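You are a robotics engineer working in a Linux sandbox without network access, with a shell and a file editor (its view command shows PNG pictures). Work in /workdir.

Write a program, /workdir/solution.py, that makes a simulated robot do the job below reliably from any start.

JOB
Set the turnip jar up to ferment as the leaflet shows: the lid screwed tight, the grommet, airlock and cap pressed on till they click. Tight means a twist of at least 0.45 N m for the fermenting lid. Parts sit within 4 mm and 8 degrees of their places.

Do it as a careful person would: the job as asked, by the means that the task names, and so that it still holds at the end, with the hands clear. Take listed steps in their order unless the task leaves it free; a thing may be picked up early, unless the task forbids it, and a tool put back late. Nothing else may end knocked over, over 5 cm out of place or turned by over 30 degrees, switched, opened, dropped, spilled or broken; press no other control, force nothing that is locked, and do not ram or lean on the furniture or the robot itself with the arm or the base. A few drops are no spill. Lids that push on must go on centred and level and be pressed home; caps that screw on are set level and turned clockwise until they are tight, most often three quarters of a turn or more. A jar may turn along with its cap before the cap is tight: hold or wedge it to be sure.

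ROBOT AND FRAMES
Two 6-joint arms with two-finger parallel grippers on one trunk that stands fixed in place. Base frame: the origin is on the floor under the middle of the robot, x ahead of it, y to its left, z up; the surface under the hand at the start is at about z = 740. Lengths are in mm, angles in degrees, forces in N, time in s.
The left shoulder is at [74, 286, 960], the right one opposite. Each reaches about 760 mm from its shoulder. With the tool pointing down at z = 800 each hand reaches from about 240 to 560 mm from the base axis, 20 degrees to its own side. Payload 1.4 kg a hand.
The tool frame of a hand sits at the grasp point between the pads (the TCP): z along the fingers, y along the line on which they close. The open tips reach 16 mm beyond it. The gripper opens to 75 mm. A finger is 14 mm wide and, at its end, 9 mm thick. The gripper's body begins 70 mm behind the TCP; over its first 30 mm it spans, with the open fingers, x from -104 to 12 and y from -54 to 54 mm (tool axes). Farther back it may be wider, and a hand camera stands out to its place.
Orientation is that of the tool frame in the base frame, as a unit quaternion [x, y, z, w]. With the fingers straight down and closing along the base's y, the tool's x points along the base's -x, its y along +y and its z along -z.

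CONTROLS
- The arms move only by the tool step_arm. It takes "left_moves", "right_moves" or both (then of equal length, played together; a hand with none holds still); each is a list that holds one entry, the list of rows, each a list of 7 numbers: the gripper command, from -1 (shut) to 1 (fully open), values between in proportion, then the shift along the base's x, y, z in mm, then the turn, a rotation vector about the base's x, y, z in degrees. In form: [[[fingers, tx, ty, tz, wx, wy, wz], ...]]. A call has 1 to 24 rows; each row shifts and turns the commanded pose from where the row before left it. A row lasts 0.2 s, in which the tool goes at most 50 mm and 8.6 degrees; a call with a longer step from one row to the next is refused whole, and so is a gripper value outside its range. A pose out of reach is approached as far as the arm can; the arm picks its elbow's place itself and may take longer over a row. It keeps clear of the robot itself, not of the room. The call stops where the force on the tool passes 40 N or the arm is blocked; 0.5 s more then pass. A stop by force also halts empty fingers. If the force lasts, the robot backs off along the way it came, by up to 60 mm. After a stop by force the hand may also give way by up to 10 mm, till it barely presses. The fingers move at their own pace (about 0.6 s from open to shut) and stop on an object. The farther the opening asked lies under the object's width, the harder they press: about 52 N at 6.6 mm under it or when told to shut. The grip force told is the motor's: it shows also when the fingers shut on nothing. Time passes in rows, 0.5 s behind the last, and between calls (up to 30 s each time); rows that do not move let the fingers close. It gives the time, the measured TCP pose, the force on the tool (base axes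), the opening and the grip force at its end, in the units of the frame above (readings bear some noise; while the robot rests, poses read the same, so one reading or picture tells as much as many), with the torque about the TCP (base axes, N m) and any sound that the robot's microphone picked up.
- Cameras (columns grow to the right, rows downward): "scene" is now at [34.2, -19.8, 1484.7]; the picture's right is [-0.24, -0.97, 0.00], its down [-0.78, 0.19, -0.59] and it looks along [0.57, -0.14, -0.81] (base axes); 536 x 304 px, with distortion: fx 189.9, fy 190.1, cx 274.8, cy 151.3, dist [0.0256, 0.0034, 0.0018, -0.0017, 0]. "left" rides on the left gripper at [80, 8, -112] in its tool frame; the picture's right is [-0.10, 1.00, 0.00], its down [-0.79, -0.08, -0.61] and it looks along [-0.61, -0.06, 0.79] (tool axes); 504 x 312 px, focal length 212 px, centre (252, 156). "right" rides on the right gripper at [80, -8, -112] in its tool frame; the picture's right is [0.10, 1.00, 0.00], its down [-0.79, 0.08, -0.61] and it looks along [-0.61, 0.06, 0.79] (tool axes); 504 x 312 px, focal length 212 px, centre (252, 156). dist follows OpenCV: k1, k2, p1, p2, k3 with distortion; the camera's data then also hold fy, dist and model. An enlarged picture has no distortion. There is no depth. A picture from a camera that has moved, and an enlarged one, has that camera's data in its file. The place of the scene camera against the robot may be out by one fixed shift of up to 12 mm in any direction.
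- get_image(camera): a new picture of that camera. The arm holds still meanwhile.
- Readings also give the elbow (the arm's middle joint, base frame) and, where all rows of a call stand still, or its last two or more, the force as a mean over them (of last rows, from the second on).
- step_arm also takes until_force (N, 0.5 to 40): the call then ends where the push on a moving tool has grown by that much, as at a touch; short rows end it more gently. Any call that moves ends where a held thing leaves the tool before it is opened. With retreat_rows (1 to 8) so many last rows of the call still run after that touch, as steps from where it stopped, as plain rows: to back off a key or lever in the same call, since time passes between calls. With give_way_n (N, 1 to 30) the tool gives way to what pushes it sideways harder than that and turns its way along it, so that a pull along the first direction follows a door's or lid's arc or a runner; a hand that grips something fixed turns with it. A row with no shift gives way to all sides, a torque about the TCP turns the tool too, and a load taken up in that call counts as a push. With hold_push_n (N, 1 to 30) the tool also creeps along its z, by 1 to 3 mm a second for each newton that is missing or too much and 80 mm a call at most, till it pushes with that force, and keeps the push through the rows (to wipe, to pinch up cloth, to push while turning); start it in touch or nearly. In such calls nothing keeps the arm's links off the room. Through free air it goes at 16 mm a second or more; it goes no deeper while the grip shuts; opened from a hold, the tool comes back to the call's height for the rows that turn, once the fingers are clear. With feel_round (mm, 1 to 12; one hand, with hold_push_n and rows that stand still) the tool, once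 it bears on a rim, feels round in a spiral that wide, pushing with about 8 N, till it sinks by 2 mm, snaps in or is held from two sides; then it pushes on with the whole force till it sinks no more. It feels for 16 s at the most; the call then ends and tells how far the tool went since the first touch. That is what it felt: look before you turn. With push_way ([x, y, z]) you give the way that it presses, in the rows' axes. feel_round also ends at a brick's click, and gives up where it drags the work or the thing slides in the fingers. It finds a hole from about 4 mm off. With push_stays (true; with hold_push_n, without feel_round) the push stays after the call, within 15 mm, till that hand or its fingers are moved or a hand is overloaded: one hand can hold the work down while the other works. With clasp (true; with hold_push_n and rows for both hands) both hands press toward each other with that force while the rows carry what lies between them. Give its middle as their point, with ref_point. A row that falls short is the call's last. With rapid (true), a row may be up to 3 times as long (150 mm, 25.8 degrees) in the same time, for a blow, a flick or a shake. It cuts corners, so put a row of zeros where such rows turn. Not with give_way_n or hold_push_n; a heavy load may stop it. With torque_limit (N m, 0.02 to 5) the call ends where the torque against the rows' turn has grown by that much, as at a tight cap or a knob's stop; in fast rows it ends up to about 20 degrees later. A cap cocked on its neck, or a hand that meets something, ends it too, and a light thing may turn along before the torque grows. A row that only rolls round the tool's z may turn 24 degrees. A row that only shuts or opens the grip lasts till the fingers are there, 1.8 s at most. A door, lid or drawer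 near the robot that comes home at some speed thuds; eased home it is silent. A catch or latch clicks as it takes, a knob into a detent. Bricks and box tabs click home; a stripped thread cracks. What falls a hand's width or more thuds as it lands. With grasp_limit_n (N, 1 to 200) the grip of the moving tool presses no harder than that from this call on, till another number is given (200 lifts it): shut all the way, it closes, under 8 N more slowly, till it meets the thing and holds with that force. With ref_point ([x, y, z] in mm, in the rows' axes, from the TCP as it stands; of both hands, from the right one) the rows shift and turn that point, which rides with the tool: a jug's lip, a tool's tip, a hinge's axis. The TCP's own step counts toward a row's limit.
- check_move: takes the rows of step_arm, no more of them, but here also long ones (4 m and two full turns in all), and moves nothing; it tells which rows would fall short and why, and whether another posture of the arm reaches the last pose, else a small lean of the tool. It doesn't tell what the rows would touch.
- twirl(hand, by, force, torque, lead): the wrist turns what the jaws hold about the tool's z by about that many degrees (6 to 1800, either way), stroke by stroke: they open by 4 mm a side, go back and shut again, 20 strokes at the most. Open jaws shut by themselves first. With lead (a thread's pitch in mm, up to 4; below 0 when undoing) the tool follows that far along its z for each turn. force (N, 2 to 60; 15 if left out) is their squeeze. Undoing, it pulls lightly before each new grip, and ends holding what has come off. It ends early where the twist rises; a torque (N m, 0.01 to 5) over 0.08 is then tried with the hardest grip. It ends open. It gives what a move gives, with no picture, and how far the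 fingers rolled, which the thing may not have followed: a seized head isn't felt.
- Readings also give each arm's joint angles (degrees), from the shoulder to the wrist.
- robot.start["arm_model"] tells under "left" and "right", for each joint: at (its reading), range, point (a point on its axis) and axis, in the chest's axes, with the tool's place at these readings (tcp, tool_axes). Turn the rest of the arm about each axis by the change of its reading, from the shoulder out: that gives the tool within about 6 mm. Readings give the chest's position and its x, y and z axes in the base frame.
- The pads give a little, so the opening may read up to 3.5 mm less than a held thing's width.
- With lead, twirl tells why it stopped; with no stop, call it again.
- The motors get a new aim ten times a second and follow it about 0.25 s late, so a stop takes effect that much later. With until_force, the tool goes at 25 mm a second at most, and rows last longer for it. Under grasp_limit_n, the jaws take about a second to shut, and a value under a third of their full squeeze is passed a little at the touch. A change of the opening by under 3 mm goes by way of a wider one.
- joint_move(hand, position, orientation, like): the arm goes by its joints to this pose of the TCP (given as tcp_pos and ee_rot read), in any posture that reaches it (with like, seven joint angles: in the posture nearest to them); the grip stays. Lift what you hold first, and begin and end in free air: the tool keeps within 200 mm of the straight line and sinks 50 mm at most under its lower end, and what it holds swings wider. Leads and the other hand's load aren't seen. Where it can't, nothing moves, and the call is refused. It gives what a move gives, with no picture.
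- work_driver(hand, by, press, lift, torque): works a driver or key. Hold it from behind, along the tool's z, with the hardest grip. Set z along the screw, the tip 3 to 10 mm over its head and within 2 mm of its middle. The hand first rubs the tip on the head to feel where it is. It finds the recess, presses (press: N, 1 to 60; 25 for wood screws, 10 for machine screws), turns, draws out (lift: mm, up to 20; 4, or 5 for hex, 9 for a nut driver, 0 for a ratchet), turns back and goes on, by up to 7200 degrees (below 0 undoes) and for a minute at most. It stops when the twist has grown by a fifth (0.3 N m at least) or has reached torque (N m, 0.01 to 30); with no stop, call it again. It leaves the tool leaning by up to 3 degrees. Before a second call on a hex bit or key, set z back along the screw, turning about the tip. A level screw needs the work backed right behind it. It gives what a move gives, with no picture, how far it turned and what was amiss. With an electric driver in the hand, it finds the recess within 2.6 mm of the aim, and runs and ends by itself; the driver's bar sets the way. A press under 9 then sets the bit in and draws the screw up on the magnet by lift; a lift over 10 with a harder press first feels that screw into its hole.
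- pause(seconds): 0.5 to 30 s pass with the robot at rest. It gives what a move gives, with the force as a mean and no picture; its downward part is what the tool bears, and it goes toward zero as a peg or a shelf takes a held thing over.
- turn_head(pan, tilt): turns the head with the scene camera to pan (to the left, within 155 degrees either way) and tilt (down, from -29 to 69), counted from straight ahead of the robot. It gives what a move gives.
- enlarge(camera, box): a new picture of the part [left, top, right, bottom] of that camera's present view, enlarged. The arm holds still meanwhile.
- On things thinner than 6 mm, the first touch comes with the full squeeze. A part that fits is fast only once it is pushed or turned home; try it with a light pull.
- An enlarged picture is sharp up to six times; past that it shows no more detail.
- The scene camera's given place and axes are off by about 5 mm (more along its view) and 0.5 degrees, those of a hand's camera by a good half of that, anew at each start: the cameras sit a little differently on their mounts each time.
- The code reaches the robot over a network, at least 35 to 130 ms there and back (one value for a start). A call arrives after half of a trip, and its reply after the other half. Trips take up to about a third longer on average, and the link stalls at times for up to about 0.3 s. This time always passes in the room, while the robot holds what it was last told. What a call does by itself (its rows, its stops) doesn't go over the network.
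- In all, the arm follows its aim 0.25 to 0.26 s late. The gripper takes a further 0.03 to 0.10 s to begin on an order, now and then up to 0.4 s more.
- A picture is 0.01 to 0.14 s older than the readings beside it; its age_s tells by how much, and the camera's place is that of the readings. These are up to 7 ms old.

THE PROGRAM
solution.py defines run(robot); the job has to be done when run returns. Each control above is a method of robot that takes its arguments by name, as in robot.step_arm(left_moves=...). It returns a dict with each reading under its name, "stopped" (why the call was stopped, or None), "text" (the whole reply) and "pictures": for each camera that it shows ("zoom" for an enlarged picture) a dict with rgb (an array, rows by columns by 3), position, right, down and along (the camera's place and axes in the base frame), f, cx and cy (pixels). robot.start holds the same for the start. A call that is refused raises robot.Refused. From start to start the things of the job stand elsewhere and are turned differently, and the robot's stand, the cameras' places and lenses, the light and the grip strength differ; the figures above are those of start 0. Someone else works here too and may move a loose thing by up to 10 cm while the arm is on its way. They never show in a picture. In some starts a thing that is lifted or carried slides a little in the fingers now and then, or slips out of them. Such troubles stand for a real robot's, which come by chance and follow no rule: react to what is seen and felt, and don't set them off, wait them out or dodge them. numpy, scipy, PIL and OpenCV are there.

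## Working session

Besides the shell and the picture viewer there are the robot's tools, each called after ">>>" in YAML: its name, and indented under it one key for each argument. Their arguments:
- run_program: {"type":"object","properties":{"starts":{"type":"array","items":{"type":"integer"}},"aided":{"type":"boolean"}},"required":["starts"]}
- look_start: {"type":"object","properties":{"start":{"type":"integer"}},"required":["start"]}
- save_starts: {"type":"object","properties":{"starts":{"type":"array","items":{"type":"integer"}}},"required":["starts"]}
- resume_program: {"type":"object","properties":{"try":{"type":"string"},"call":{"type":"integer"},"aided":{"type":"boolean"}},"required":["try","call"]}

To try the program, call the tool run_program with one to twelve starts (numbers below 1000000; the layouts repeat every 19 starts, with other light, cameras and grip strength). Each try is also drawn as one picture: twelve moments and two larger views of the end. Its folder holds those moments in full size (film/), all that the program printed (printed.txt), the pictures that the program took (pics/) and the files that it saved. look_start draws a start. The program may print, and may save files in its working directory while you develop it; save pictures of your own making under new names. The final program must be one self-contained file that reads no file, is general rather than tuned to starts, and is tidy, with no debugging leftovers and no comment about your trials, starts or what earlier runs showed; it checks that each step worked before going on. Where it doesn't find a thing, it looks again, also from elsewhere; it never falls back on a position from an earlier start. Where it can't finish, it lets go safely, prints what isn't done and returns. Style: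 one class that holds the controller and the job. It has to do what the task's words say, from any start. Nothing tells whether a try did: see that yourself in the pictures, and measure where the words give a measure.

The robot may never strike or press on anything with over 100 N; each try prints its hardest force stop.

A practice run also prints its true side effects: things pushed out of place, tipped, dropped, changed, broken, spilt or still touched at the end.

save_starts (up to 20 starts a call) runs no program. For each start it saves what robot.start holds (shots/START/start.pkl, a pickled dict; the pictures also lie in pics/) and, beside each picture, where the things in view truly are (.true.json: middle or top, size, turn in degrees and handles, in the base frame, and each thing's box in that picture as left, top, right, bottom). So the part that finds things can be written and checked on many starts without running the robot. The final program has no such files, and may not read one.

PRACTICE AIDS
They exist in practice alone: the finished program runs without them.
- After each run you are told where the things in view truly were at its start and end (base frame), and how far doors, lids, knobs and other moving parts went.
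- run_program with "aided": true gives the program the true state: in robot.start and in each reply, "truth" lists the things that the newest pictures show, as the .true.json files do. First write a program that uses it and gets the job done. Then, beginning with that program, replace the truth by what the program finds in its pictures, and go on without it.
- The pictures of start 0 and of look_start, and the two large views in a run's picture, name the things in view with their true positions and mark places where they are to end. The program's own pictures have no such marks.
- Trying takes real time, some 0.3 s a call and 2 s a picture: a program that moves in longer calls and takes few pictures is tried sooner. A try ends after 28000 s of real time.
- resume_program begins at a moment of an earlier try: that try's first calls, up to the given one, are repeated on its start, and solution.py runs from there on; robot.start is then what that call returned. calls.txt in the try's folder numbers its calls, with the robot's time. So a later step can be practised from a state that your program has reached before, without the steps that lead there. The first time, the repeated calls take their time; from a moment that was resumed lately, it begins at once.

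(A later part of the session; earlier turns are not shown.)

```bash
cd /workdir && sed -n 278,432p src/50_job.py
```

```text
    def others(self, but=None):
        """Names and poses of what may hide a thing."""
        found = [(thing.name, thing) for thing in self.things + self.fitted if thing is not but]
        if self.jar is not None and but is not self.jar:
            found.append(stacked(['jar', 'turnips'], self.jar)[1])
        for hand, arm in self.arms.items():
            if arm.load and arm.load is not but:
                found.append((arm.load.name, self.load_pose(hand)))
        return found

    def new_thing(self, name, seen):
        """A thing at rest, with the height that its middle should have and the doubt about that."""
        tilt, height = min(rest_poses(name), key=lambda rest: abs(rest[0] - angle(seen.axis, UP)))
        rim = ring_points(name, seen, 5.0)
        under = self.ground(rim[rim[:, 2] < rim[:, 2].min() + 0.3 * height + 2])
        flat = np.ptp(under) < 1 and abs(tilt - angle(seen.axis, UP)) < 9
        thing = Data(name=name, at=seen.at, axis=seen.axis, height=under.mean() + height, doubt=0.7 if flat else 5.0,
                     upright=flat and tilt == 0, sure=name != 'bell')
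        if name == 'jar':
            thing.height, thing.doubt, thing.upright = TABLE + height, 0.7, True
        elif on_jar(seen):
            thing.height, thing.doubt, thing.upright = seen.at[2], 20.0, False
        return thing

    def note(self, name, view, seen, thing):
        """Keep a sighting, to tell the camera's error from."""
        base, far = self.base_of(name), norm(seen.at - view.eye)
        across = 0.5 + 0.0015 * far if name in SIDES else 1.5
        along = far * (0.006 + 0.2 / SHAPES[thing.name].radius * far / 200 if name in SIDES else 0.2)
        lean = np.hypot(np.sqrt(np.trace(seen.spread[3:, 3:])), np.radians(0.6))
        self.sightings.append(Data(
            camera=name, joints=self.joints(name) if name in SIDES else np.zeros(6), thing=thing,
            at=(seen.at - base.at) @ base.axes, axis=seen.axis @ base.axes,
            weights=frame(seen.at - view.eye).T / np.array([[across], [across], [along]]),
            upright=(name in SIDES and thing.upright) / lean))

    def overview(self, areas):
        """The table from above, with the arms out of the way, from pictures of these areas (x, y and half sizes)."""
        for hand in SIDES:
            self.park(hand)
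        base, pictures = self.base_of('scene'), []
        for x, y, deep, wide in areas:
            corners = np.array([(x + a, y + b, TABLE) for a in (-deep, deep) for b in (-wide, wide)])
            picture = self.snap('scene', corners)
            picture['position'] = base.at + picture['position']
            pictures.append(dict(picture, **{key: base.axes @ picture[key] for key in ('right', 'down', 'along')}))
        return top_view(pictures, self.cameras['scene'].colour)

    def survey(self):
        """Look over the table with the scene camera, and bring the map of it up to date."""
        top = self.overview([(x, y, 150, 200) for x in (560, 310) for y in (0, 370, -370)]
                            + [(790, y, 130, 330) for y in (290, -290)])
        self.leaflet, self.edge = find_leaflet(top), table_edge(top)
        self.boards = [find_board(top, white) for white in (True, False)]
        self.rack = self.boards[0].at + self.boards[0].axes @ [55, -55, 0]
        self.survey_jar(top, allowed_ground(top, self.leaflet, self.edge))
        allowed = self.open_ground(top)
        for name in PARTS:
            self.survey_parts(name, top, allowed)

    def glance(self):
        """Survey the table anew if anything on it has been moved."""
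        top = self.overview([(480, y, 230, 290) for y in (270, -270)])
        if not all(self.in_place(thing, top) for thing in self.things + [self.jar]):
            self.survey()

    def in_place(self, thing, top):
        """Tells whether the view from above shows a thing where it was, or could not show it there for the jar."""
        if thing is self.jar:
            seen = fit(['jar', 'turnips'], thing, top, self.others(thing), 6.0, 1.0, (6.0, 6.0, 4.0))
            return seen.score > 0.4 and norm((seen.at - thing.at)[:2]) < 12
        seen = fit(thing.name, thing, top, self.others(thing), 5.0, 5.0, 5.0)
        sight = thing.at + np.linspace(0, 0.4, 20)[:, None] * (top.eye - thing.at)
        stack = [each for part in [self.jar, *self.fitted[4:]] for each in blocks_of(part.name, part)]
        hidden = distance_to(stack, sight).min() < 3
        return hidden or seen.evidence > 0.07 and norm(seen.at - thing.at) < 9

    def open_ground(self, view):
        """Mask of where a picture may show loose parts."""
        allowed = allowed_ground(view, self.leaflet, self.edge)
        for name, at in stacked(['jar', 'turnips'], self.jar)[1:] + [(part.name, part) for part in self.fitted]:
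            fill(view, allowed, ring_points(name, at, 2.0), 0.0)
        return allowed

    def survey_jar(self, top, allowed):
        """Find the jar: where it was, if it is still there, or else by the colour of the turnips."""
        if self.jar is not None and self.in_place(self.jar, top):
            heading, plain = find_handle(top, self.jar)
            self.handle = heading if plain > 0.02 else self.handle
            return
        found = [find_jar(top, pose(spot + (SEATS['jar'] - SEATS['turnips']) * UP), 30.0, height=12.0)
                 for spot in patches('turnips', top, allowed)[:4]]
        seen = max(found, key=lambda each: each.evidence, default=None)
        if seen is None or seen.score < 0.45:
            raise RuntimeError('the jar is not to be seen')
        self.handle = find_handle(top, seen)[0]
        seen.at = on_plane(top, project(top, seen.at), TABLE + SEATS['jar'])
        self.jar = self.jar or seen
        self.move_jar((seen.at - self.jar.at) * [1, 1, 0])
        self.note('scene', top, seen, self.jar)

    def move_jar(self, by):
        for part in self.fitted:
            part.at = part.at + by
        self.jar = self.new_thing('jar', pose(self.jar.at + by))

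    def survey_parts(self, name, top, allowed):
        """Find the loose parts of one kind. One that is not seen is taken to be hidden where it was."""
        known = [thing for thing in self.things if thing.name == name]
        wanted = ORDER[len(self.fitted):].count(name)
        still = [thing for thing in known if self.in_place(thing, top)]
        if len(still) < wanted:
            for seen in find_part(name, top, allowed, self.ground, [stacked(['jar', 'turnips'], self.jar)[1]]):
                refuted = sum(norm(seen.at - at) < 12 for at in self.missed) > 1
                if len(still) < wanted and not refuted and all(norm(seen.at - thing.at) > 20 for thing in still):
                    still.append(self.new_thing(name, seen))
                    self.note('scene', top, seen, still[-1])
        still += [thing for thing in known if all(norm(thing.at - other.at) > 20 for other in still)]
        self.things = [thing for thing in self.things if thing.name != name] + still[:wanted]

    def missing(self):
        """The kinds of which fewer loose parts are known than are still to be fitted."""
        known = [thing.name for thing in self.things]
        return [name for name in PARTS if known.count(name) < ORDER[len(self.fitted):].count(name)]

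    def vantage(self, point, dislike, distances=(150.0, 200.0, 260.0)):
        """Take a hand to where its camera sees a point, along a line of sight that is little disliked."""
        grid = np.meshgrid(np.arange(-110, 111, 10.0), np.arange(-10, 51, 10.0), distances, (0.1, 0.45))
        heading, tilt, far, up = (each.ravel() for each in grid)
        axes, options = tool(heading, tilt), []
        for hand in SIDES:
            lens = self.cameras[hand].lens
            sight = (axes @ unit(lens.axes[2] - up[:, None] * lens.axes[1])[..., None])[..., 0]
            eye = point - far[:, None] * sight
            postures = inverse(hand, eye - axes @ lens.eye, axes, self.cameras[hand].error)
            cost = strain(postures) + dislike(sight) + far / 100 + self.arms[hand].parked
            if norm((point - self.jar.at)[:2]) > 55:
                line = point + np.linspace(0, 1, 12)[:, None, None] * (eye - point)
                cost += 8 * ramp(distance_to(blocks_of('jar', self.jar), line).min(0), 15, -5)
            reached = np.isfinite(cost)
            if reached.any():
                cost = cost[reached] + 20 * ramp(self.room(hand, postures[reached]), 25, 10)
                options.append((cost.min(), hand, postures[reached][cost.argmin()]))
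        cost, hand, posture = min(options, key=lambda option: option[0], default=(np.inf, None, None))
        if cost > 20:
            raise RuntimeError('no hand can look there')
        self.park(OTHER[hand])
        self.travel(hand, posture)
        return hand

    def seek(self, names):
        """Look for missing parts of these kinds with the hand cameras: behind the jar first, then all over the table."""
        behind = self.jar.at + 105 * unit((self.jar.at - self.cameras['scene'].home) * [1, 1, 0])
        spots = [(*behind[:2], side, 90) for side in (-1, 1)]
        spots += [(x, y, 0, 130) for y in (-110, 110, -320, 320, -500, 500) for x in (self.edge + 110, 590)]
```

```bash
cd /workdir && sed -n 1,270p src/52_job.py
```

```text
    # ------------------------------------------------------------ fetching a part

    def locate(self, name):
        """The loose part of this kind that is easiest to take."""
        if all(thing.name != name for thing in self.things):
            self.seek([name])
        found = [thing for thing in self.things if thing.name == name]
        if not found:
            raise RuntimeError(f'the {name} is not to be seen')
        if len(found) > 1:
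            return min(found, key=lambda thing: self.grips(name, thing, thing).cost.min() - 100 * on_jar(thing))
        return found[0]

    def fetch(self, name):
        """Pick up a part of this kind. Returns the hand that holds it."""
        thing, near = self.locate(name), None
        for looks in range(6):
            if not thing.sure:
                hand = self.vantage(thing.at, lambda sight: 15 * abs(abs(sight @ thing.axis) - 0.8))
                thing, near = self.inspect(hand, thing), None
                continue
            plan = self.plan(thing, near)
            hand, rise = plan.hand, rise_over(name, thing, plan.hold)
            at = tool_at(thing, plan.hold, plan.axes)
            if hand == near and norm(self.tool(hand).at - at) < rise + 75 + 2 * abs(plan.hold.aside) + 20 * looks:
                self.pick(thing, plan)
                return hand
            self.park(OTHER[hand])
            self.open(hand, 75)
            ways = np.array([(rise + up) * UP - back * plan.axes[:, 2] for back, up in ((45, 5), (25, 20), (0, 8))])
            postures = inverse(hand, at + ways, plan.axes, self.cameras[hand].error)
            postures = postures[np.isfinite(strain(postures))]
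            self.travel(hand, postures[np.argmax(np.minimum(self.room(hand, postures), 12))])
            thing, near = self.inspect(hand, thing), hand
        raise RuntimeError(f'no settled view of the {name}')

    def pick(self, thing, plan):
        name, hand, hold, axes = thing.name, plan.hand, plan.hold, plan.axes
        rise, before = rise_over(name, thing, hold), thing.axis
        self.tried.append(Data(hand=hand, at=thing.at, axes=axes))
        self.open(hand, hold.width + 18)
        self.travel(hand, self.solve(hand, tool_at(thing, hold, axes) + (rise + 6) * UP, axes))
        self.ease(hand, tool_at(thing, hold, axes) + rise * UP, axes, 1.6)
        if self.inspect(hand, thing, anew=False) is not thing:
            raise RuntimeError(f'the {name} has moved')
        axes = turn(swing(before, thing.axis)) @ axes
        self.grasp(hand, thing, hold, axes)
        self.forget(thing)
        self.tried.pop()
        self.shift(hand, (45 + on_jar(thing) * PARTS[name].meet / 2) * UP, 0.4)
        self.check_load(hand)

    def grasp(self, hand, thing, hold, axes, fixed=False):
        """Lower the fingers around a thing and shut them, which centres it. A fixed one is not to be lifted."""
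        at = tool_at(thing, hold, axes)
        if not fixed:
            self.ease(hand, at + 5 * UP, axes)
        self.ease(hand, at, axes, 2.0, free=False)
        if self.height_over(hand, at) > np.clip(0.6 * (rise_over(thing.name, thing, hold) - 7), 5.5, 10):
            raise RuntimeError(f'the fingers do not get down to the {thing.name}')
        here = self.tool(hand)
        self.shut(hand, hold.width)
        x, _, z = (thing.at - here.at) @ here.axes
        self.arms[hand].load = Data(name=thing.name, at=np.array([x, -hold.aside, z]), axis=thing.axis @ here.axes,
                                    hold=hold, fixed=fixed, tries=0)

    def take_hold(self, hand, part, hold, heading, tilt):
        """Grip a part that is in its place on the jar. Returns the tool's axes."""
        at, axes = grip_on(pose(part.at), hold, heading, tilt)
        rise = rise_over(part.name, part, hold) - 4
        self.open(hand, hold.width + 20)
        self.travel(hand, self.solve(hand, at + (rise + 14) * UP, axes))
        self.ease(hand, at + rise * UP, axes, 2.0)
        self.check_seat(hand, part, 3.0)
        self.grasp(hand, Data(name=part.name, at=part.at, axis=UP), hold, axes, fixed=True)
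        return axes

    def easiest_grip(self, part):
        """The hand, heading and tilt with which a part in its place is best gripped."""
        grips = self.grips(part.name, pose(part.at), part, fitting=True)
        h, k = np.unravel_index(grips.cost[:, 0].argmin(), grips.cost[:, 0].shape)
        self.park(OTHER[list(SIDES)[h]])
        return list(SIDES)[h], grips.heading[h, 0, k], TILTS[k]

    def holding(self, hand, goal, axes):
        """Place and axes, near these, of the tool that brings the part in its fingers to a pose."""
        load = self.arms[hand].load
        axes = turn(swing(axes @ load.axis, goal.axis)) @ axes
        return goal.at - axes @ load.at, axes

    def put_down(self, hand, goal, axes):
        load = self.arms[hand].load
        at, axes = self.holding(hand, goal, axes)
        self.travel(hand, self.solve(hand, at + 30 * UP, axes))
        self.check_load(hand)
        at, axes = self.holding(hand, goal, axes)
        self.ease(hand, at + 8 * UP, axes)
        self.ease(hand, at - 1.5 * UP, axes, 2.0, free=False)
        thing = self.new_thing(load.name, self.load_pose(hand))
        thing.sure = True
        self.open(hand, load.hold.width + 16)
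        self.things.append(thing)
        self.shift(hand, (rise_over(load.name, thing, load.hold) + 20) * UP, 0.3)

    # ------------------------------------------------------------ fitting a part

    def seat(self, name):
        """The pose that a part has in its place."""
        if name == 'weight':
            follower = self.fitted[0]
            return pose(follower.at + (14 * len(self.fitted) - 27) * follower.axis, follower.axis)
        under = self.under(name)
        return stacked([under.name, name], under)[1][1]

    def under(self, name):
        """What a part is lined up with."""
        place = {'weight': 0, 'grommet': 4, 'cup': 4, 'bell': 6, 'cap': 6}.get(name)
        return self.jar if place is None else self.fitted[place]

    def sight_jar(self, hand):
        """Find the jar anew, by the plainest thing that is fixed to it."""
        mark = self.fitted[min(len(self.fitted) - 1, 4)] if len(self.fitted) > 3 else self.jar
        others = self.others(mark)
        for reach in (25.0, 120.0):
            view = self.look(hand, around(mark.name, mark, reach))
            if mark is self.jar:
                seen = find_jar(view, mark, reach, others=others)
            else:
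                seen = fit(mark.name, search(mark.name, mark, view, reach)[0], view, others, 7.0, 2.0, (20, 20, 3))
            if seen.score > 0.58 and seen.seen > 0.25:
                self.move_jar(seen.at - mark.at)
                return
        raise RuntimeError('the jar is not where it was seen')

    def refit(self, view, thing, others=(), height=1.0):
        """Bring the place of the jar, or of a part on it, up to date. Tells whether the picture agrees with it."""
        loose = thing.name in ('follower', 'cup', 'cap')
        seen, others = thing, [*self.others(thing), *others]
        for slack in (6.0, 2.0):
            seen = fit(thing.name, seen, view, others, slack, 2.0 if loose else 0.7, (4.0, 4.0, height))
        if seen.seen < 0.15 or seen.score < 0.45:
            return seen.seen < 0.15
        if loose:
            thing.at, thing.axis = seen.at, seen.axis
        else:
            self.move_jar(seen.at - thing.at)
        return True

    def check_seat(self, hand, under, height=1.0):
        """Look closely at the jar, or at a part on it."""
        if not self.refit(self.look(hand, around(under.name, under, 8.0)), under, height=height):
            raise RuntimeError(f'the {under.name} is not where it was seen')

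    def bring_over(self, hand, axes, meet):
        """Hold the part just over its seat, lined up by the camera. Returns the tool's pose with the part home."""
        name = self.arms[hand].load.name
        at, axes = self.holding(hand, self.seat(name), axes)
        back = unit((axes[:, 0] - axes[:, 2]) * [1, 1, 0])
        ways = [(meet + 35) * UP + 35 * back + side * axes[:, 1] for side in (-85, 85, -50, 50)]
        postures = inverse(hand, at + ways, axes, self.cameras[hand].error)
        self.travel(hand, postures[np.argmin(strain(postures) + [0, 0, 3, 3])])
        self.sight_jar(hand)
        at, axes = self.holding(hand, self.seat(name), axes)
        self.travel(hand, self.solve(hand, at + (meet + 20) * UP, axes))
        for _ in range(3):
            self.ease(hand, at + (meet + 9) * UP, axes, 2.0)
            self.check_load(hand)
            self.check_seat(hand, self.under(name))
            at, axes = self.holding(hand, self.seat(name), axes)
            if norm((self.tool(hand).at - at)[:2]) < 4 and self.height_over(hand, at) > meet + 1:
                return at, axes
        raise RuntimeError(f'the {name} does not line up')

    def pushing(self, hand, postures, forces):
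        """What to tell the arm to push down with these forces in these postures, as far as it will be told ahead."""
        error, load, path = self.cameras[hand].error, self.arms[hand].load, []
        for posture, force in zip(postures, forces):
            ahead = lean_on(hand, posture, error, load.at if load else PAD, -force * UP)
            places = forward(hand, np.array([posture, posture + ahead]))
            share = max(norm(places.at[1] - places.at[0]) / 100, degrees_apart(*places.axes) / 19, 1)
            path.append(posture + ahead / share)

    def lean(self, hand, at, axes, before, force, radius=0.0, rows=4):
        """Change the tool's downward push at this pose, and feel round in a spiral."""
        rising = int(abs(force - before) / 3) + 1
        forces = np.append(np.linspace(before, force, rising + 1)[1:], np.full(rows, force))
        shares = np.append(np.zeros(rising), np.arange(1, rows + 1) / rows)
        spiral = [radius * min(2 * share, 1, 8 * (1 - share)) * level(900 * share) for share in shares]
        path = self.pushing(hand, self.solve(hand, at + np.array(spiral), axes), forces)
        self.play(hand, self.tremble(hand, path, 2, 1.1), bearing=True)

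    def height_over(self, hand, at):
        return float(self.tool(hand).at[2] - at[2])

    def hook_in(self, hand, at, axes):
        """Dip the far side of the gasket's lip into the neck, push it against the glass, and let the rest down."""
        arm = self.arms[hand]
        far = unit(axes @ arm.load.at * [1, 1, 0])
        lip = at + axes @ arm.load.at + 38 * far - 5 * UP
        stages = (8, -6, 10, 0, 0), (8, -6, 1, 0, 0.4), (8, 1, 1, 3, 0.6), (0, 1, 0, 2.5, 0.6), (0, 0, 0, 0, 1.5)
        for tilt, out, up, push, press in stages:
            tipped = turn(tilt * np.cross(UP, far))
            aim = self.solve(hand, lip + tipped @ (at - lip) + out * far + up * UP, tipped @ axes)
            aim += lean_on(hand, aim, self.cameras[hand].error, arm.load.at, push * far - press * UP)
            self.play(hand, self.tremble(hand, np.linspace(arm.aim, aim, 11)[1:], 5, 1.2))

    def enter(self, hand, at, axes, meet):
        """Feel the part into the mouth of its seat. Tells whether it has sunk in."""
        self.ease(hand, at + (meet + 4) * UP, axes, 2.0, within=1.5)
        if self.arms[hand].load.name == 'gasket':
            self.hook_in(hand, at, axes)
            if self.height_over(hand, at) > meet - 4:
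                self.hook_in(hand, at, axes)
        else:
            self.play(hand, self.tremble(hand, self.line(hand, at + max(meet - 9, 0) * UP, axes, 1.5), 3))
        for radius in (2.5, 4.5):
            height = self.height_over(hand, at)
            if height < meet - 4.5:
                break
            self.lean(hand, at + (height - 1) * UP, axes, 1.5, 3.0, radius, 18)
        return self.height_over(hand, at) < meet - 4.5

    def press_home(self, hand, name, axes, high):
        """Press on a part, which stands so high over its seat, ever harder till it clicks.

        The finger tips do it: were the part held, its click would jerk the joint under it open.
        """
        part, clicks = PARTS[name], self.clicks
        at = self.seat(name).at + (SHAPES[name].height / 2 + TIP) * UP - axes @ PAD
        self.ease(hand, at + (high + 7) * UP, axes, 2.5)
        self.open(hand, part.tips)
        posture = self.solve(hand, at, axes)
        for _ in range(3):
            self.ease(hand, at + (high + 4) * UP, axes, 2.0, within=1.5)
            self.play(hand, self.tremble(hand, self.line(hand, at + UP, axes, 1.5), 3, 1.1))
            for force in np.arange(1, part.press + 1):
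                if self.clicks <= clicks:
                    self.play(hand, self.pushing(hand, [posture] * 2, [force] * 2), bearing=True)
            self.relax(hand)
            if self.clicks > clicks:
                return

    def insert(self, hand, axes):
        """Put the part that a hand holds in its place, let go of it, and see that it sits there."""
        load = self.arms[hand].load
        name, part, snaps, clicks = load.name, PARTS[load.name], self.snaps, self.clicks
        lower = 14 * (len(self.fitted) - 1) if name == 'weight' else 0
        meet, stop = part.meet - lower, part.stop - lower
        load.tries += 1
        self.tried.append(Data(hand=hand, at=self.seat(name).at + part.stop * UP, axes=axes))
        at, axes = self.bring_over(hand, axes, meet)
        if name == 'bell':
            stop = max(stop, self.fitted[6].at[2] + SHAPES['cup'].height / 2 + TIP + 5 - (at + axes @ PAD)[2])
            self.ease(hand, at + (meet + 4) * UP, axes, 2.0, within=1.5)
        elif not self.enter(hand, at, axes, meet) and name != 'gasket':
            raise RuntimeError(f'the {name} does not go in')
        load.fixed = True
        if name == 'weight':
            at[:2] += (self.jar.at - self.seat(name).at)[:2]
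        if part.tips:
            stop = self.height_over(hand, at)
            self.relax(hand)
        elif part.press:
            self.play(hand, self.tremble(hand, self.line(hand, at + stop * UP, axes, 2.5), 5))
            self.lean(hand, at + stop * UP, axes, 0.0, part.press)
            self.relax(hand)
        else:
            self.ease(hand, at + stop * UP, axes, 2.5, within=1.2)
        self.open(hand, load.hold.width + (3.5 if name == 'weight' else 14))
```

```bash
cd /workdir && sed -n 270,520p src/52_job.py; cat src/95_dev.py
```

```text
        self.open(hand, load.hold.width + (3.5 if name == 'weight' else 14))
        if name == 'weight':
            self.open(hand, load.hold.width - 18)
        if part.tips and self.clicks <= clicks:
            self.press_home(hand, name, axes, max(stop, 1.0))
        self.shift(hand, (meet - stop + 35) * UP, 0.3)
        self.confirm(hand, name, meet, self.snaps > snaps)

    def confirm(self, hand, name, meet, clicked):
        """Count a part as fitted, unless it is seen to stand too high or askew, or has not clicked."""
        part, under, seat = PARTS[name], self.under(name), self.seat(name)
        view = self.look(hand, np.vstack([around(name, seat, 12.0), around(name, pose(seat.at + meet * UP), 4.0)]))
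        self.refit(view, under, [(name, seat)])
        seat = self.seat(name)
        seat.at = seat.at + (name == 'lid') * part.stop * UP
        seen, high = (fit(name, pose(seat.at + up * UP), view, self.others(), 7.0, 6.0, (5.0, 5.0, 8.0))
                      for up in (0, 0.75 * meet))
        seen = high if high.score > max(seen.score + 0.1, 0.65) else seen
        amiss = seen.score > 0.65 and (seen.at[2] - seat.at[2] > part.play or angle(seen.axis, UP) > 1.5 * part.play)
        if not clicked if part.tips else amiss:
            self.things.append(self.new_thing(name, seen))
            raise RuntimeError(f'the {name} has not gone home')
        self.fitted.append(Data(name=name, at=seen.at if name == 'follower' and seen.score > 0.5 else seat.at, axis=UP))
        self.tried = []

    def centre_follower(self):
        """The follower slides about in the jar: take it by its stem and bring it to the middle."""
        follower = self.fitted[0]
        for _ in range(3):
            hand = self.vantage(follower.at + 20 * UP, lambda sight: 10 * (1 + sight[:, 2]), (190.0, 230.0))
            self.sight_jar(hand)
            view = self.look(hand, around('follower', follower, 16.0))
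            if not (self.refit(view, self.jar) and self.refit(view, follower)):
                raise RuntimeError('the follower is not to be seen in the jar')
            if norm((follower.at - self.jar.at)[:2]) < 2.2:
                break
            hand, heading, tilt = self.easiest_grip(follower)
            axes = self.take_hold(hand, follower, Data(level=21.0, aside=0.0, roll=0.0, width=12.0), heading, tilt)
            follower.at[:2] = self.jar.at[:2]
            self.ease(hand, *self.holding(hand, pose(follower.at), axes), 1.0, within=0.8)
            self.open(hand, 30)
            self.shift(hand, 45 * UP, 0.3)
        self.centred = True

    # ------------------------------------------------------------ screwing the lid on

    def stroke_range(self, hand):
        """The cost of a hand's turning the lid, its tilt, and the heading from which and how far it can turn it."""
        lid = self.fitted[4]
        costs = self.grips('lid', pose(lid.at), lid, fitting=True).all[list(SIDES).index(hand), 0]
        usable = np.isfinite(costs) & (costs < costs.min() + 1.5) & (TILTS[:, None] > 10)
        k = np.argmax(usable.sum(1) - np.minimum(costs.min(1), 99))
        first = last = costs[k].argmin()
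        while usable[k, (first + 1) % len(HEADINGS)] and first - last < 10:
            first += 1
        while usable[k, last - 1] and first - last < 11:
            last -= 1
        return Data(cost=costs[k].min() + 60 / (first - last) if first > last else np.inf, tilt=TILTS[k],
                    first=10.0 * first - 180, span=10.0 * (first - last))

    def stroke(self, hand, way, degrees, force, step, enough):
        """Grip the lid's knob and turn it clockwise, pushing down, till the twist is enough.

        Returns how far it has turned, and the twist after each step.
        """
        if not np.isfinite(way.cost):
            raise RuntimeError(f'the {hand} hand cannot turn the lid')
        lid = self.fitted[4]
        self.take_hold(hand, lid, holds('lid')[0], way.first, way.tilt)
        here = self.tool(hand)
        swung = lambda by: (lid.at + about(2, -by) @ (here.at - lid.at), about(2, -by) @ here.axes)
        self.lean(hand, *swung(0), 0.0, force, rows=1)
        turned, twists = 0.0, [0.0]
        while turned < degrees and twists[-1] < enough(twists):
            angles = np.linspace(turned, min(turned + step(twists[-1]), degrees), int(step(twists[-1]) / 5) + 2)[1:]
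            postures = [self.solve(hand, *swung(by)) for by in angles]
            self.play(hand, self.pushing(hand, postures, [force] * len(angles)), bearing=True)
            turned = angles[-1]
            twists.append(self.now[hand + '_moment'][2])
        turned = -turn_of(self.tool(hand).axes @ here.axes.T)[2]
        lid.at[2] = max(lid.at[2] - PITCH * turned / 360, self.seat('lid').at[2])
        self.lean(hand, *swung(turned), force, 0.0, rows=1)
        self.open(hand, 72)
        self.shift(hand, 35 * UP, 0.5)
        return turned, twists[1:]

    def run_down(self):
        """Turn the lid down its thread till it is snug. The push on the lid keeps the jar from turning so far."""
        ways = {hand: self.stroke_range(hand) for hand in SIDES}
        hand = min(SIDES, key=lambda hand: ways[hand].cost + self.arms[hand].parked)
        self.park(OTHER[hand])
        running = []
        snug = lambda twists: SNUG + (np.median(running + twists[1:-1]) if len(running + twists) > 2 else SNUG)
        while self.to_run_down > 0:
            degrees = min(ways[hand].span, self.to_run_down + 10)
            turned, twists = self.stroke(hand, ways[hand], degrees, 20.0, lambda twist: 25.0, snug)
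            self.to_run_down = 0 if twists[-1] >= snug([0.0] + twists) else self.to_run_down - max(turned, 10)
            running += twists

    def handle_grip(self, heading, aslant, tilt):
        axes = tool(heading + 180 + aslant, tilt)
        return self.jar.at + 86 * level(heading) - axes @ (PAD - [0, 0, 6]), axes

    def plan_hold(self):
        """Which hand is to hold the jar's handle, how, and how far the jar must be turned for it first."""
        options = []
        slants, tilts = (each.ravel() for each in np.meshgrid(np.arange(-40, 41, 10.0), np.arange(40, 71, 10.0)))
        loose = np.vstack([[0, 0, 0], *(ring_points(thing.name, thing) for thing in self.things)])
        for by in range(0, 360, 10):
            heading = self.handle - by
            if by and distance_to([handle_block(self.jar, heading - 15)], loose).min() < 5:
                break
            for hand, side in SIDES.items():
                error, (at, axes) = self.cameras[hand].error, self.handle_grip(heading, slants, tilts)
                postures, backed = (inverse(hand, at - back * axes[..., 2], axes, error) for back in (0, 45))
                cost = (strain(postures) + strain(backed)) / 2 + (slants / 30) ** 2 + (by > 0) * (2 + by / 60)
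                cost[abs(wrap(side * (heading + slants) - 110)) > 50] = np.inf
                for k in np.flatnonzero(np.isfinite(cost)):
                    room = clearances(forward(hand, np.array([postures[k], backed[k]]), error), hand_balls(44),
                                      self.obstacles(hand, 'handle')).min()
                    if room > 6:
                        options.append(Data(cost=cost[k] + 3 * ramp(room, 18, 4) ** 2, hand=hand, by=by,
                                            aslant=slants[k], tilt=tilts[k]))
        if not options:
            raise RuntimeError('no hand can hold the jar')
        return min(options, key=lambda option: option.cost)

    def hold_handle(self, hold):
        hand = hold.hand
        self.open(hand, 44)
        at, axes = self.handle_grip(self.handle, hold.aslant, hold.tilt)
        self.travel(hand, self.solve(hand, at - 45 * axes[:, 2], axes))
        self.arms[hand].way_out = -axes[:, 2]
        self.ease(hand, at, axes, free=False)
        self.shut(hand, 12.0)

    def tighten(self):
        """Twist the lid tight while the other hand holds the jar by its handle."""
        hold = self.plan_hold()
        hand = OTHER[hold.hand]
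        if hold.by:
            way = self.stroke_range(hand)
            self.handle -= self.stroke(hand, way, min(hold.by + 5, way.span), 3.0, lambda twist: 50.0,
                                       lambda twists: TIGHT)[0]
            return
        self.hold_handle(hold)
        way = self.stroke_range(hand)
        for _ in range(4):
            twists = self.stroke(hand, way, min(way.span, 60), 16.0, lambda twist: 8.0 if twist < 0.3 else 4.0,
                                 lambda twists: TIGHT)[1]
            self.tight = twists[-1] >= TIGHT
            if self.tight:
                break
        self.open(hold.hand, 44)
        self.withdraw(hold.hand)

    # ------------------------------------------------------------ the job

    def prepare(self):
        """Map the table and get to know both arms."""
        self.call('turn_head', pan=0, tilt=60)
        for hand in SIDES:
            self.park(hand)
        self.snap('scene')
        self.survey()
        for hand in SIDES:
            if hand not in self.calibrated:
                self.calibrate(hand)
                self.park(hand)
        self.survey()
        self.seek(PARTS)

    def step(self, after_trouble):
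        """Do the next thing that is to be done."""
        done = len(self.fitted)
        if len(self.calibrated) < 2:
            return self.prepare()
        if after_trouble or (done == 5 and self.to_run_down <= 0 and not self.tight):
            self.survey()
        if done == 3 and not self.centred:
            return self.centre_follower()
        if done == 5 and not self.tight:
            return self.run_down() if self.to_run_down > 0 else self.tighten()
        if not after_trouble:
            self.glance()
        hand = next((hand for hand in SIDES if self.arms[hand].load), None) or self.fetch(ORDER[done])
        plan = self.plan_onward(hand)
        if plan.stopover:
            return self.put_down(hand, plan.stopover, plan.axes_there)
        return self.insert(hand, plan.axes_there)

    def draw_back(self):
        """After a trouble: stop pushing, let go of all but a part that is being carried, and lift the hands."""
        for hand, arm in self.arms.items():
            if not arm.parked:
                self.relax(hand)
                if not arm.load or arm.load.fixed or self.gap(hand) < arm.load.hold.width - 6:
                    wider = 30 if arm.way_out[2] < 1 else 3.5 if 52 < self.gap(hand) < 56 else 14
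                    self.open(hand, max(arm.gap, self.gap(hand) + wider))
        for hand, arm in self.arms.items():
            if not arm.parked:
                self.withdraw(hand)

    def give_up(self):
        """Put down what is held, and take the hands away."""
        self.draw_back()
        for hand, arm in self.arms.items():
            if arm.load:
                name, axes = arm.load.name, self.tool(hand).axes
                spot = min(self.free_spots(name, None), key=lambda spot: norm(spot - self.tool(hand).at))
                axes = tool(heading_of(spot - [60, 300 * SIDES[hand], 0]), 20)
                goal = pose(spot, axes @ arm.load.axis)
                goal.at[2] += spot[2] - ring_points(name, goal)[:, 2].min()
                self.put_down(hand, goal, axes)
            self.park(hand)

    def attempt(self, action, *arguments):
        """Tells whether an action went through."""
        try:
            action(*arguments)
        except (RuntimeError, ValueError, IndexError, cv2.error, self.robot.Refused) as trouble:
            print('Trouble:', trouble)
            return False
        return True

    def undone(self):
        sprung = self.clicks < sum(PARTS[part.name].tips > 0 for part in self.fitted)
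        return (ORDER[len(self.fitted):] + ['tightening the lid'] * (not self.tight)
                + ['a joint of the airlock, which has sprung open'] * sprung)

    def work(self):
        troubles, went_well = 0, True
        for _ in range(80):
            done = len(self.fitted)
            if done == len(ORDER) or troubles == 8:
                break
            went_well = self.attempt(self.step, not went_well)
            troubles = 0 if len(self.fitted) > done else troubles + (not went_well)
            if not went_well:
                self.attempt(self.draw_back)
        self.attempt(self.give_up)
        print('Not done: ' + ', '.join(self.undone()) if self.undone() else 'The jar is set up.')


def run(robot):
    Fermenter(robot).work()


# ================================================================ DEV HARNESS (not in final)
import pickle, time, traceback, zlib, base64, builtins
np.set_printoptions(precision=1, suppress=True, linewidth=200)
LOG, VIEWS, TROUBLES = [], [], []
DEV = Data(bot=None, n=0, t0=time.process_time(), last=None, out=None, fits=[])
def short(t): return t['name'].split()[0] if 'board' in t['name'] else t['name'].split()[-1]
def true_of(name, at):
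    c = [t for t in (DEV.bot.now.get('truth') or []) if short(t) == name]
    if not c: return None
    t = min(c, key=lambda t: norm(at - t['centre']))
    return Data(at=np.array(t['centre']) + (21.5 * level(t['yaw']) if name == 'jar' else 0), tilt=t['tilt'], yaw=t['yaw'])
def say(*a): builtins.print(f"[{DEV.n}]", *a, file=DEV.out, flush=True)
def print(*a):
    say('>>', *a); TROUBLES.append(f"{DEV.n}:" + ' '.join(map(str, a)).replace('Trouble: ', '').replace('the ', '')[:60])
def versus(name, at):
    t = true_of(name, at.at)
    return f'{at.at} T{angle(at.axis, UP):.1f}' + (f' err{at.at - t.at} T{t.tilt} y{t.yaw:.0f}' if t else '')
def wrap_method(name, after, before=None):
    old = getattr(Fermenter, name)
    def new(self, *a, **k):
        if before: before(self, *a, **k)
        try:
            r = old(self, *a, **k)
        except Exception as e:
            if not getattr(e, 'told', 0):
                e.told = 1; say('RAISE', name, repr(e)[:150], sc())
                if not isinstance(e, RuntimeError): say(traceback.format_exc()[-700:])
            raise
        after(self, r, *a, **k); return r
    setattr(Fermenter, name, new)
def a_call(self, r, control, **k):
    DEV.n += 1
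    slim = dict(r, pictures={c: {a: b for a, b in p.items() if a != 'rgb'} for c, p in r.get('pictures', {}).items()})
    LOG.append((control, k, slim))
    if r.get('stopped'): say('STOPPED', r['stopped'][:150])
    if r.get('heard'): say('HEARD', r['heard'], r.get('left_force' if 'left_moves' in k else 'right_force'))
wrap_method('call', a_call)
def a_look(self, v, name, *a, **k):
    v.n = DEV.n; DEV.fits = []
    VIEWS.append(dict(n=DEV.n, camera=name, eye=v.eye, axes=v.axes, colour=self.cameras[name].colour, hidden=zlib.compress(np.uint8(v.hidden).tobytes()), fits=[]))
wrap_method('look', a_look)
_fit = fit
def fit(names, start, view, others=(), *a, **k):
    r = _fit(names, start, view, others, *a, **k); DEV.last = (names, r, view, others); DEV.fits.append(r)
    if VIEWS and getattr(view, 'n', -1) == VIEWS[-1]['n']:
        VIEWS[-1]['fits'].append((names, pose(start.at, start.axis), [(n, pose(o.at, o.axis)) for n, o in others], a, r))
    return r
_hollow = hollowness
def hollowness(bell, view, end):
    r = _hollow(bell, view, end); say('hollow %.2f' % r, 'end', end, 'at %.0f' % angle(view.eye - bell.at, end)); return r
def sc(f=None): f = f or (DEV.last and DEV.last[1]); return 'sc%.2f/%.2f' % (f.score, f.seen) if f else ''
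def yaws(self): return [(short(x), x['centre'][2], x['yaw']) for x in self.now.get('truth') or [] if short(x) in ('lid', 'jar')]
def checkpoint(self, *a):
    state = {k: v for k, v in vars(self).items() if k not in ('robot', 'now')}
    pickle.dump(state, open(f'state_{DEV.n:03d}.pkl', 'wb'))
    say('--- step', len(self.fitted), (ORDER + ['end'])[len(self.fitted)], '%.0fs' % self.now['time_s'], 'cpu%.0f' % (time.process_time() - DEV.t0))
def listing(s): return ' '.join(t.name[:3] + ('' if t.axis[2] > .9 else '_T%.0f' % angle(t.axis, UP)) for t in s.things)
wrap_method('step', lambda *a: None, checkpoint)
wrap_method('survey', lambda s, r: say('survey', listing(s), 'jar', s.jar.at, s.handle))
wrap_method('seek', lambda s, r, n: say('seek', listing(s)))
wrap_method('calibrate', lambda s, r, h: say('calib', h, s.cameras[h].error[:9], s.cameras[h].shift, s.arms[h].friction * 10, len(s.sightings)))
wrap_method('inspect', lambda s, r, h, t, **k: say('inspect', t.name, sc(), versus(t.name, r)))
def a_load(s, r, h):
    l = s.arms[h].load
    say('load', sc(max(DEV.fits, key=lambda f: f.evidence)), 'n%d gap' % len(DEV.fits), s.gap(h), l.at, 'phi%.0f' % heading_of(-l.axis[[2, 0]]), versus(l.name, s.load_pose(h)))
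wrap_method('check_load', a_load)
wrap_method('refit', lambda s, r, v, t, *a, **k: say('refit', t.name, sc(), versus(t.name, DEV.last[1]), (t.at - s.jar.at)[:2] if t.name == 'follower' else ''))
wrap_method('sight_jar', lambda s, r, h: say('sight', DEV.last[0], sc(), versus(DEV.last[0], DEV.last[1])))
def hd(axes): return heading_of(-axes[:, 0] + axes[:, 2])
def plan_text(r): return f'{r.hand} L{r.hold.level:.0f} a{r.hold.aside:.0f} r{r.hold.roll:.0f} tilt{r.tilt:.0f} cost{r.cost:.1f} to hd{hd(r.axes_there):.0f} ' + (f'STOPOVER {r.stopover.at} {r.stopover.axis}' if r.stopover else '')
wrap_method('pick', lambda *a: None, lambda s, t, r: say('pick', t.name, 'hd%.0f' % hd(r.axes), plan_text(r)))
wrap_method('plan_onward', lambda s, r, h: say('onward', plan_text(r)))
wrap_method('vantage', lambda s, r, *a: say('vantage', r, s.tool(r).at))
wrap_method('enter', lambda s, r, h, at, axes, meet: say('enter', r, s.tool(h).at - at, meet))
def a_lean(s, r, h, at, axes, before, force, radius=0.0, rows=4):
    if rows > 1: say('  lean', force, radius or '', s.tool(h).at - at, s.now[h + '_force'], versus(s.arms[h].load.name, s.load_pose(h)))
wrap_method('lean', a_lean)
def stackz(s): return [(short(x)[:3], x['centre'][2], x['tilt']) for x in s.now.get('truth') or [] if short(x) in ('grommet', 'cup', 'cap') and x['centre'][2] > 880]
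wrap_method('press_home', lambda s, r, h, name, axes, high: say('press_home', name, 'high%.1f' % high, 'clicks', s.clicks, stackz(s)))
wrap_method('grasp', lambda s, r, h, t, hold, axes, **k: say('grasp', t.name, 'gap', s.gap(h), (s.tool(h).at - tool_at(t, hold, axes)), s.now[h + '_force']))
def b_confirm(s, h, name, meet): DEV.seat = name
def a_confirm(s, r, h, name, meet, clicked):
    f, g = DEV.fits[-2:]; p = s.fitted.pop(); seat = s.seat(name); s.fitted.append(p)
    say('confirm', name, sc(f), 'off', f.at - seat.at, versus(name, f), 'high', sc(g), g.at - seat.at)
wrap_method('confirm', a_confirm)
wrap_method('stroke', lambda s, r, h, way, *a: say('stroke', h, 'first%.0f span%.0f tilt%.0f' % (way.first, way.span, way.tilt), 'turned%.0f' % r[0], r[1], yaws(s)))
wrap_method('plan_hold', lambda s, r: say('hold', {k: (v if k == 'hand' else round(float(v), 1)) for k, v in vars(r).items()}))
wrap_method('hold_handle', lambda s, r, h: say('handle gap', s.gap(h.hand), yaws(s)))
wrap_method('attempt', lambda *a: None)
RESUME = None
def run(robot):
    DEV.out = open('dev.txt', 'w')
    DEV.bot = b = Fermenter(robot)
    if RESUME:
        DEV.n = RESUME[0]
        vars(b).update(pickle.loads(zlib.decompress(base64.b64decode(RESUME[1]))))
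        for h in SIDES:
            vars(b.arms[h]).setdefault('way_out', UP)
            b.play(h, b.tremble(h, b.arms[h].aim[None])); off = b.joints(h) - b.arms[h].aim
            if abs(off).max() > 1: say('RESYNC', h, off)
            b.arms[h].aim = b.joints(h)
    try:
        globals().get('experiment', Fermenter.work)(b)
    except Exception:
        builtins.print(traceback.format_exc()[-900:])
    finally:
        say('END cpu%.0f' % (time.process_time() - DEV.t0))
        builtins.print(' | '.join(TROUBLES)[-400:])
        pickle.dump(dict(log=LOG, views=VIEWS, first=RESUME[0] if RESUME else 0), open('log.pkl', 'wb'))
```

```bash
cd /workdir && cat tmp/hv.py tmp/st.py tmp/x1.py tmp/xlib.py; cat build.sh; ls runs | tail -12
```

```text
exec(open('tmp/st.py').read())
ims=[]
for p,q in pickle.load(open('runs/034_start0/hand.pkl','rb')):
    lens=lens_of(p); t=forward('left',q); im=np.clip((p['rgb'][...,::-1]/255.)**0.6*255,0,255).astype(np.uint8).copy()
    im=cv2.resize(im,None,fx=1.25,fy=1.25); m=np.zeros(im.shape[:2],np.uint8)
    for *c,r in hand_balls(75):
        w=t.at+t.axes@c; u=project(lens,w[None])[0]*1.25; d=(w-lens.eye)@lens.axes[2]
        cv2.circle(m,tuple(int(x) for x in u),int(r*p['f']/d*1.25),255,-1)
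    cv2.drawContours(im,cv2.findContours(m,cv2.RETR_LIST,cv2.CHAIN_APPROX_NONE)[0],-1,(0,255,0),1); ims.append(im)
while len(ims)<4: ims.append(ims[0]*0)
cv2.imwrite('tmp/a.png',np.vstack([np.hstack(ims[:2]),np.hstack(ims[2:])]))
import sys, glob, pickle
exec(''.join(open(f).read() for f in sorted(glob.glob('/workdir/src/[1-5]*.py'))))
np.set_printoptions(precision=1, suppress=True, linewidth=200)
def bot(run, n):
    """controller with the state saved before call n and the readings of call n"""
    L=pickle.load(open(f'/workdir/runs/{run}/log.pkl','rb'))
    k=max(int(f[-7:-4].strip('_')) if f[-8]=='_' else int(f[-8:-4]) for f in glob.glob(f'/workdir/runs/{run}/state_*.pkl') if int(f.split('_')[-1][:-4])<=n)
    b=Fermenter.__new__(Fermenter); vars(b).update(pickle.load(open(f'/workdir/runs/{run}/state_{k:03d}.pkl','rb'))); b.now={}
    for c,a,r in L['log'][:n-L['first']]: b.now.update(r)
    return b
def experiment(b):
    b.things = []; b.edge = 200
    def go(hand, q): b.sweep(hand, [q]); b.arms[hand].parked = False
    for h in SIDES: go(h, inverse(h, np.array([290, 375 * SIDES[h], 1100]), tool(12 * SIDES[h], 35)))
    b.call('turn_head', pan=0, tilt=45); b.snap('scene')
    out = []
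    for at, heading, tilt, gap in (((400, 0, 1080), 0, 45, 75), ((400, -30, 1100), -90, 30, 75), ((430, 40, 1100), -20, 5, 75), ((400, 0, 1080), -30, 90, 75)):
        q = inverse('left', np.array(at, float), tool(heading, tilt))
        if not np.isfinite(strain(q)): say('skip', at, q); continue
        go('left', q); b.open('left', gap); b.play('left', b.tremble('left', q[None]))
        t = b.tool('left'); pts = t.at + hand_balls(75)[:, :3] @ t.axes.T
        p = b.snap('scene', np.vstack([pts + 50, pts - 50]))
        p['position'] = p['position'] + b.base_of('scene').at
        out.append((p, b.joints('left')))
    pickle.dump(out, open('hand.pkl', 'wb'))

def zs(b): return ' '.join('%s%.0f' % (n[0] + n[2], z) + ('/%d' % t if t > 1 else '') for n, z, t in stackz(b))
def rep(b, tag, hand=None, at=None):
    say(tag, zs(b), *( (b.tool(hand).at - at, b.now[hand + '_force'], b.now[hand + '_moment']) if hand else ()))
def push(b, hand, at, axes, force, rows=2, wiggle=0.5):
    posture = b.solve(hand, at, axes)
    before, n = zs(b), b.snaps * 2 - b.clicks
    path = b.pushing(hand, [posture] * rows, [force] * rows)
    if rows == 4: path = path + np.outer([wiggle, -wiggle, -wiggle, 0], SHAKE * b.friction(hand, posture))
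    b.play(hand, path, bearing=True)
    if zs(b) != before or n != b.snaps * 2 - b.clicks: rep(b, 'F%.0f' % force, hand, at)
def to_mouth(b, name):
    hand = b.fetch(name)
    axes = b.plan_onward(hand).axes_there
    at, axes = b.bring_over(hand, axes, PARTS[name].meet)
    return hand, at, axes
def tips_on(b, hand, name, seat, axes, gap, above):
    top = seat.at + SHAPES[name].height / 2 * UP
    at = top + 7 * UP - axes @ PAD
    b.ease(hand, at + (above + 8) * UP, axes, 2.5)
    b.open(hand, gap)
    b.ease(hand, at + (above + 2) * UP, axes, 2.0, within=1.5)
    b.play(hand, b.tremble(hand, b.line(hand, at, axes, 1.5), 3, 1.1))
    b.arms[hand].load = Data(name=name, at=PAD - 7 * UP @ axes, axis=UP @ axes)
    rep(b, 'tips on ' + name, hand, at)
    return at
def ramp_up(b, hand, at, axes, top, stop=True):
    s = b.snaps
    for f in range(1, top + 1):
        push(b, hand, at, axes, f)
        if stop and b.snaps > s: break
    say('== down from', f)
    for f in range(f - 3, -1, -3): push(b, hand, at, axes, f)
    b.relax(hand); b.arms[hand].load = None
    b.shift(hand, 25 * UP, 0.3)
    rep(b, 'off')
def set_on(b, name):
    hand, at, axes = to_mouth(b, name)
    b.enter(hand, at, axes, PARTS[name].meet)
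    high = b.height_over(hand, at)
    rep(b, 'entered', hand, at)
    b.relax(hand)
    b.open(hand, PARTS[name].width + 14)
    rep(b, 'let go')
    return hand, axes, high
#!/bin/bash
# build.sh | build.sh final | build.sh resume runs/X/state_N.pkl [experiment.py]
cd /workdir; cat src/[0-8]*.py > solution.py
if [ "$1" != final ]; then
  cat src/95_dev.py >> solution.py
  if [ "$1" = resume ]; then
    python - "$2" >> solution.py <<'P'
import sys, zlib, base64, re
print('RESUME =', (int(re.findall(r'state_(\d+)', sys.argv[1])[0]), base64.b64encode(zlib.compress(open(sys.argv[1], 'rb').read())).decode()))
P
    [ -n "$3" ] && cat "$3" >> solution.py
  elif [ -n "$1" ]; then cat "$1" >> solution.py
  fi
fi
python -c "import ast;ast.parse(open('solution.py').read())"; wc -l solution.py
026_start6
027_start6
028_start6
029_start6
030_start6
031_start0
031_start14
031_start18
031_start9
032_start0
033_start0
034_start0
```

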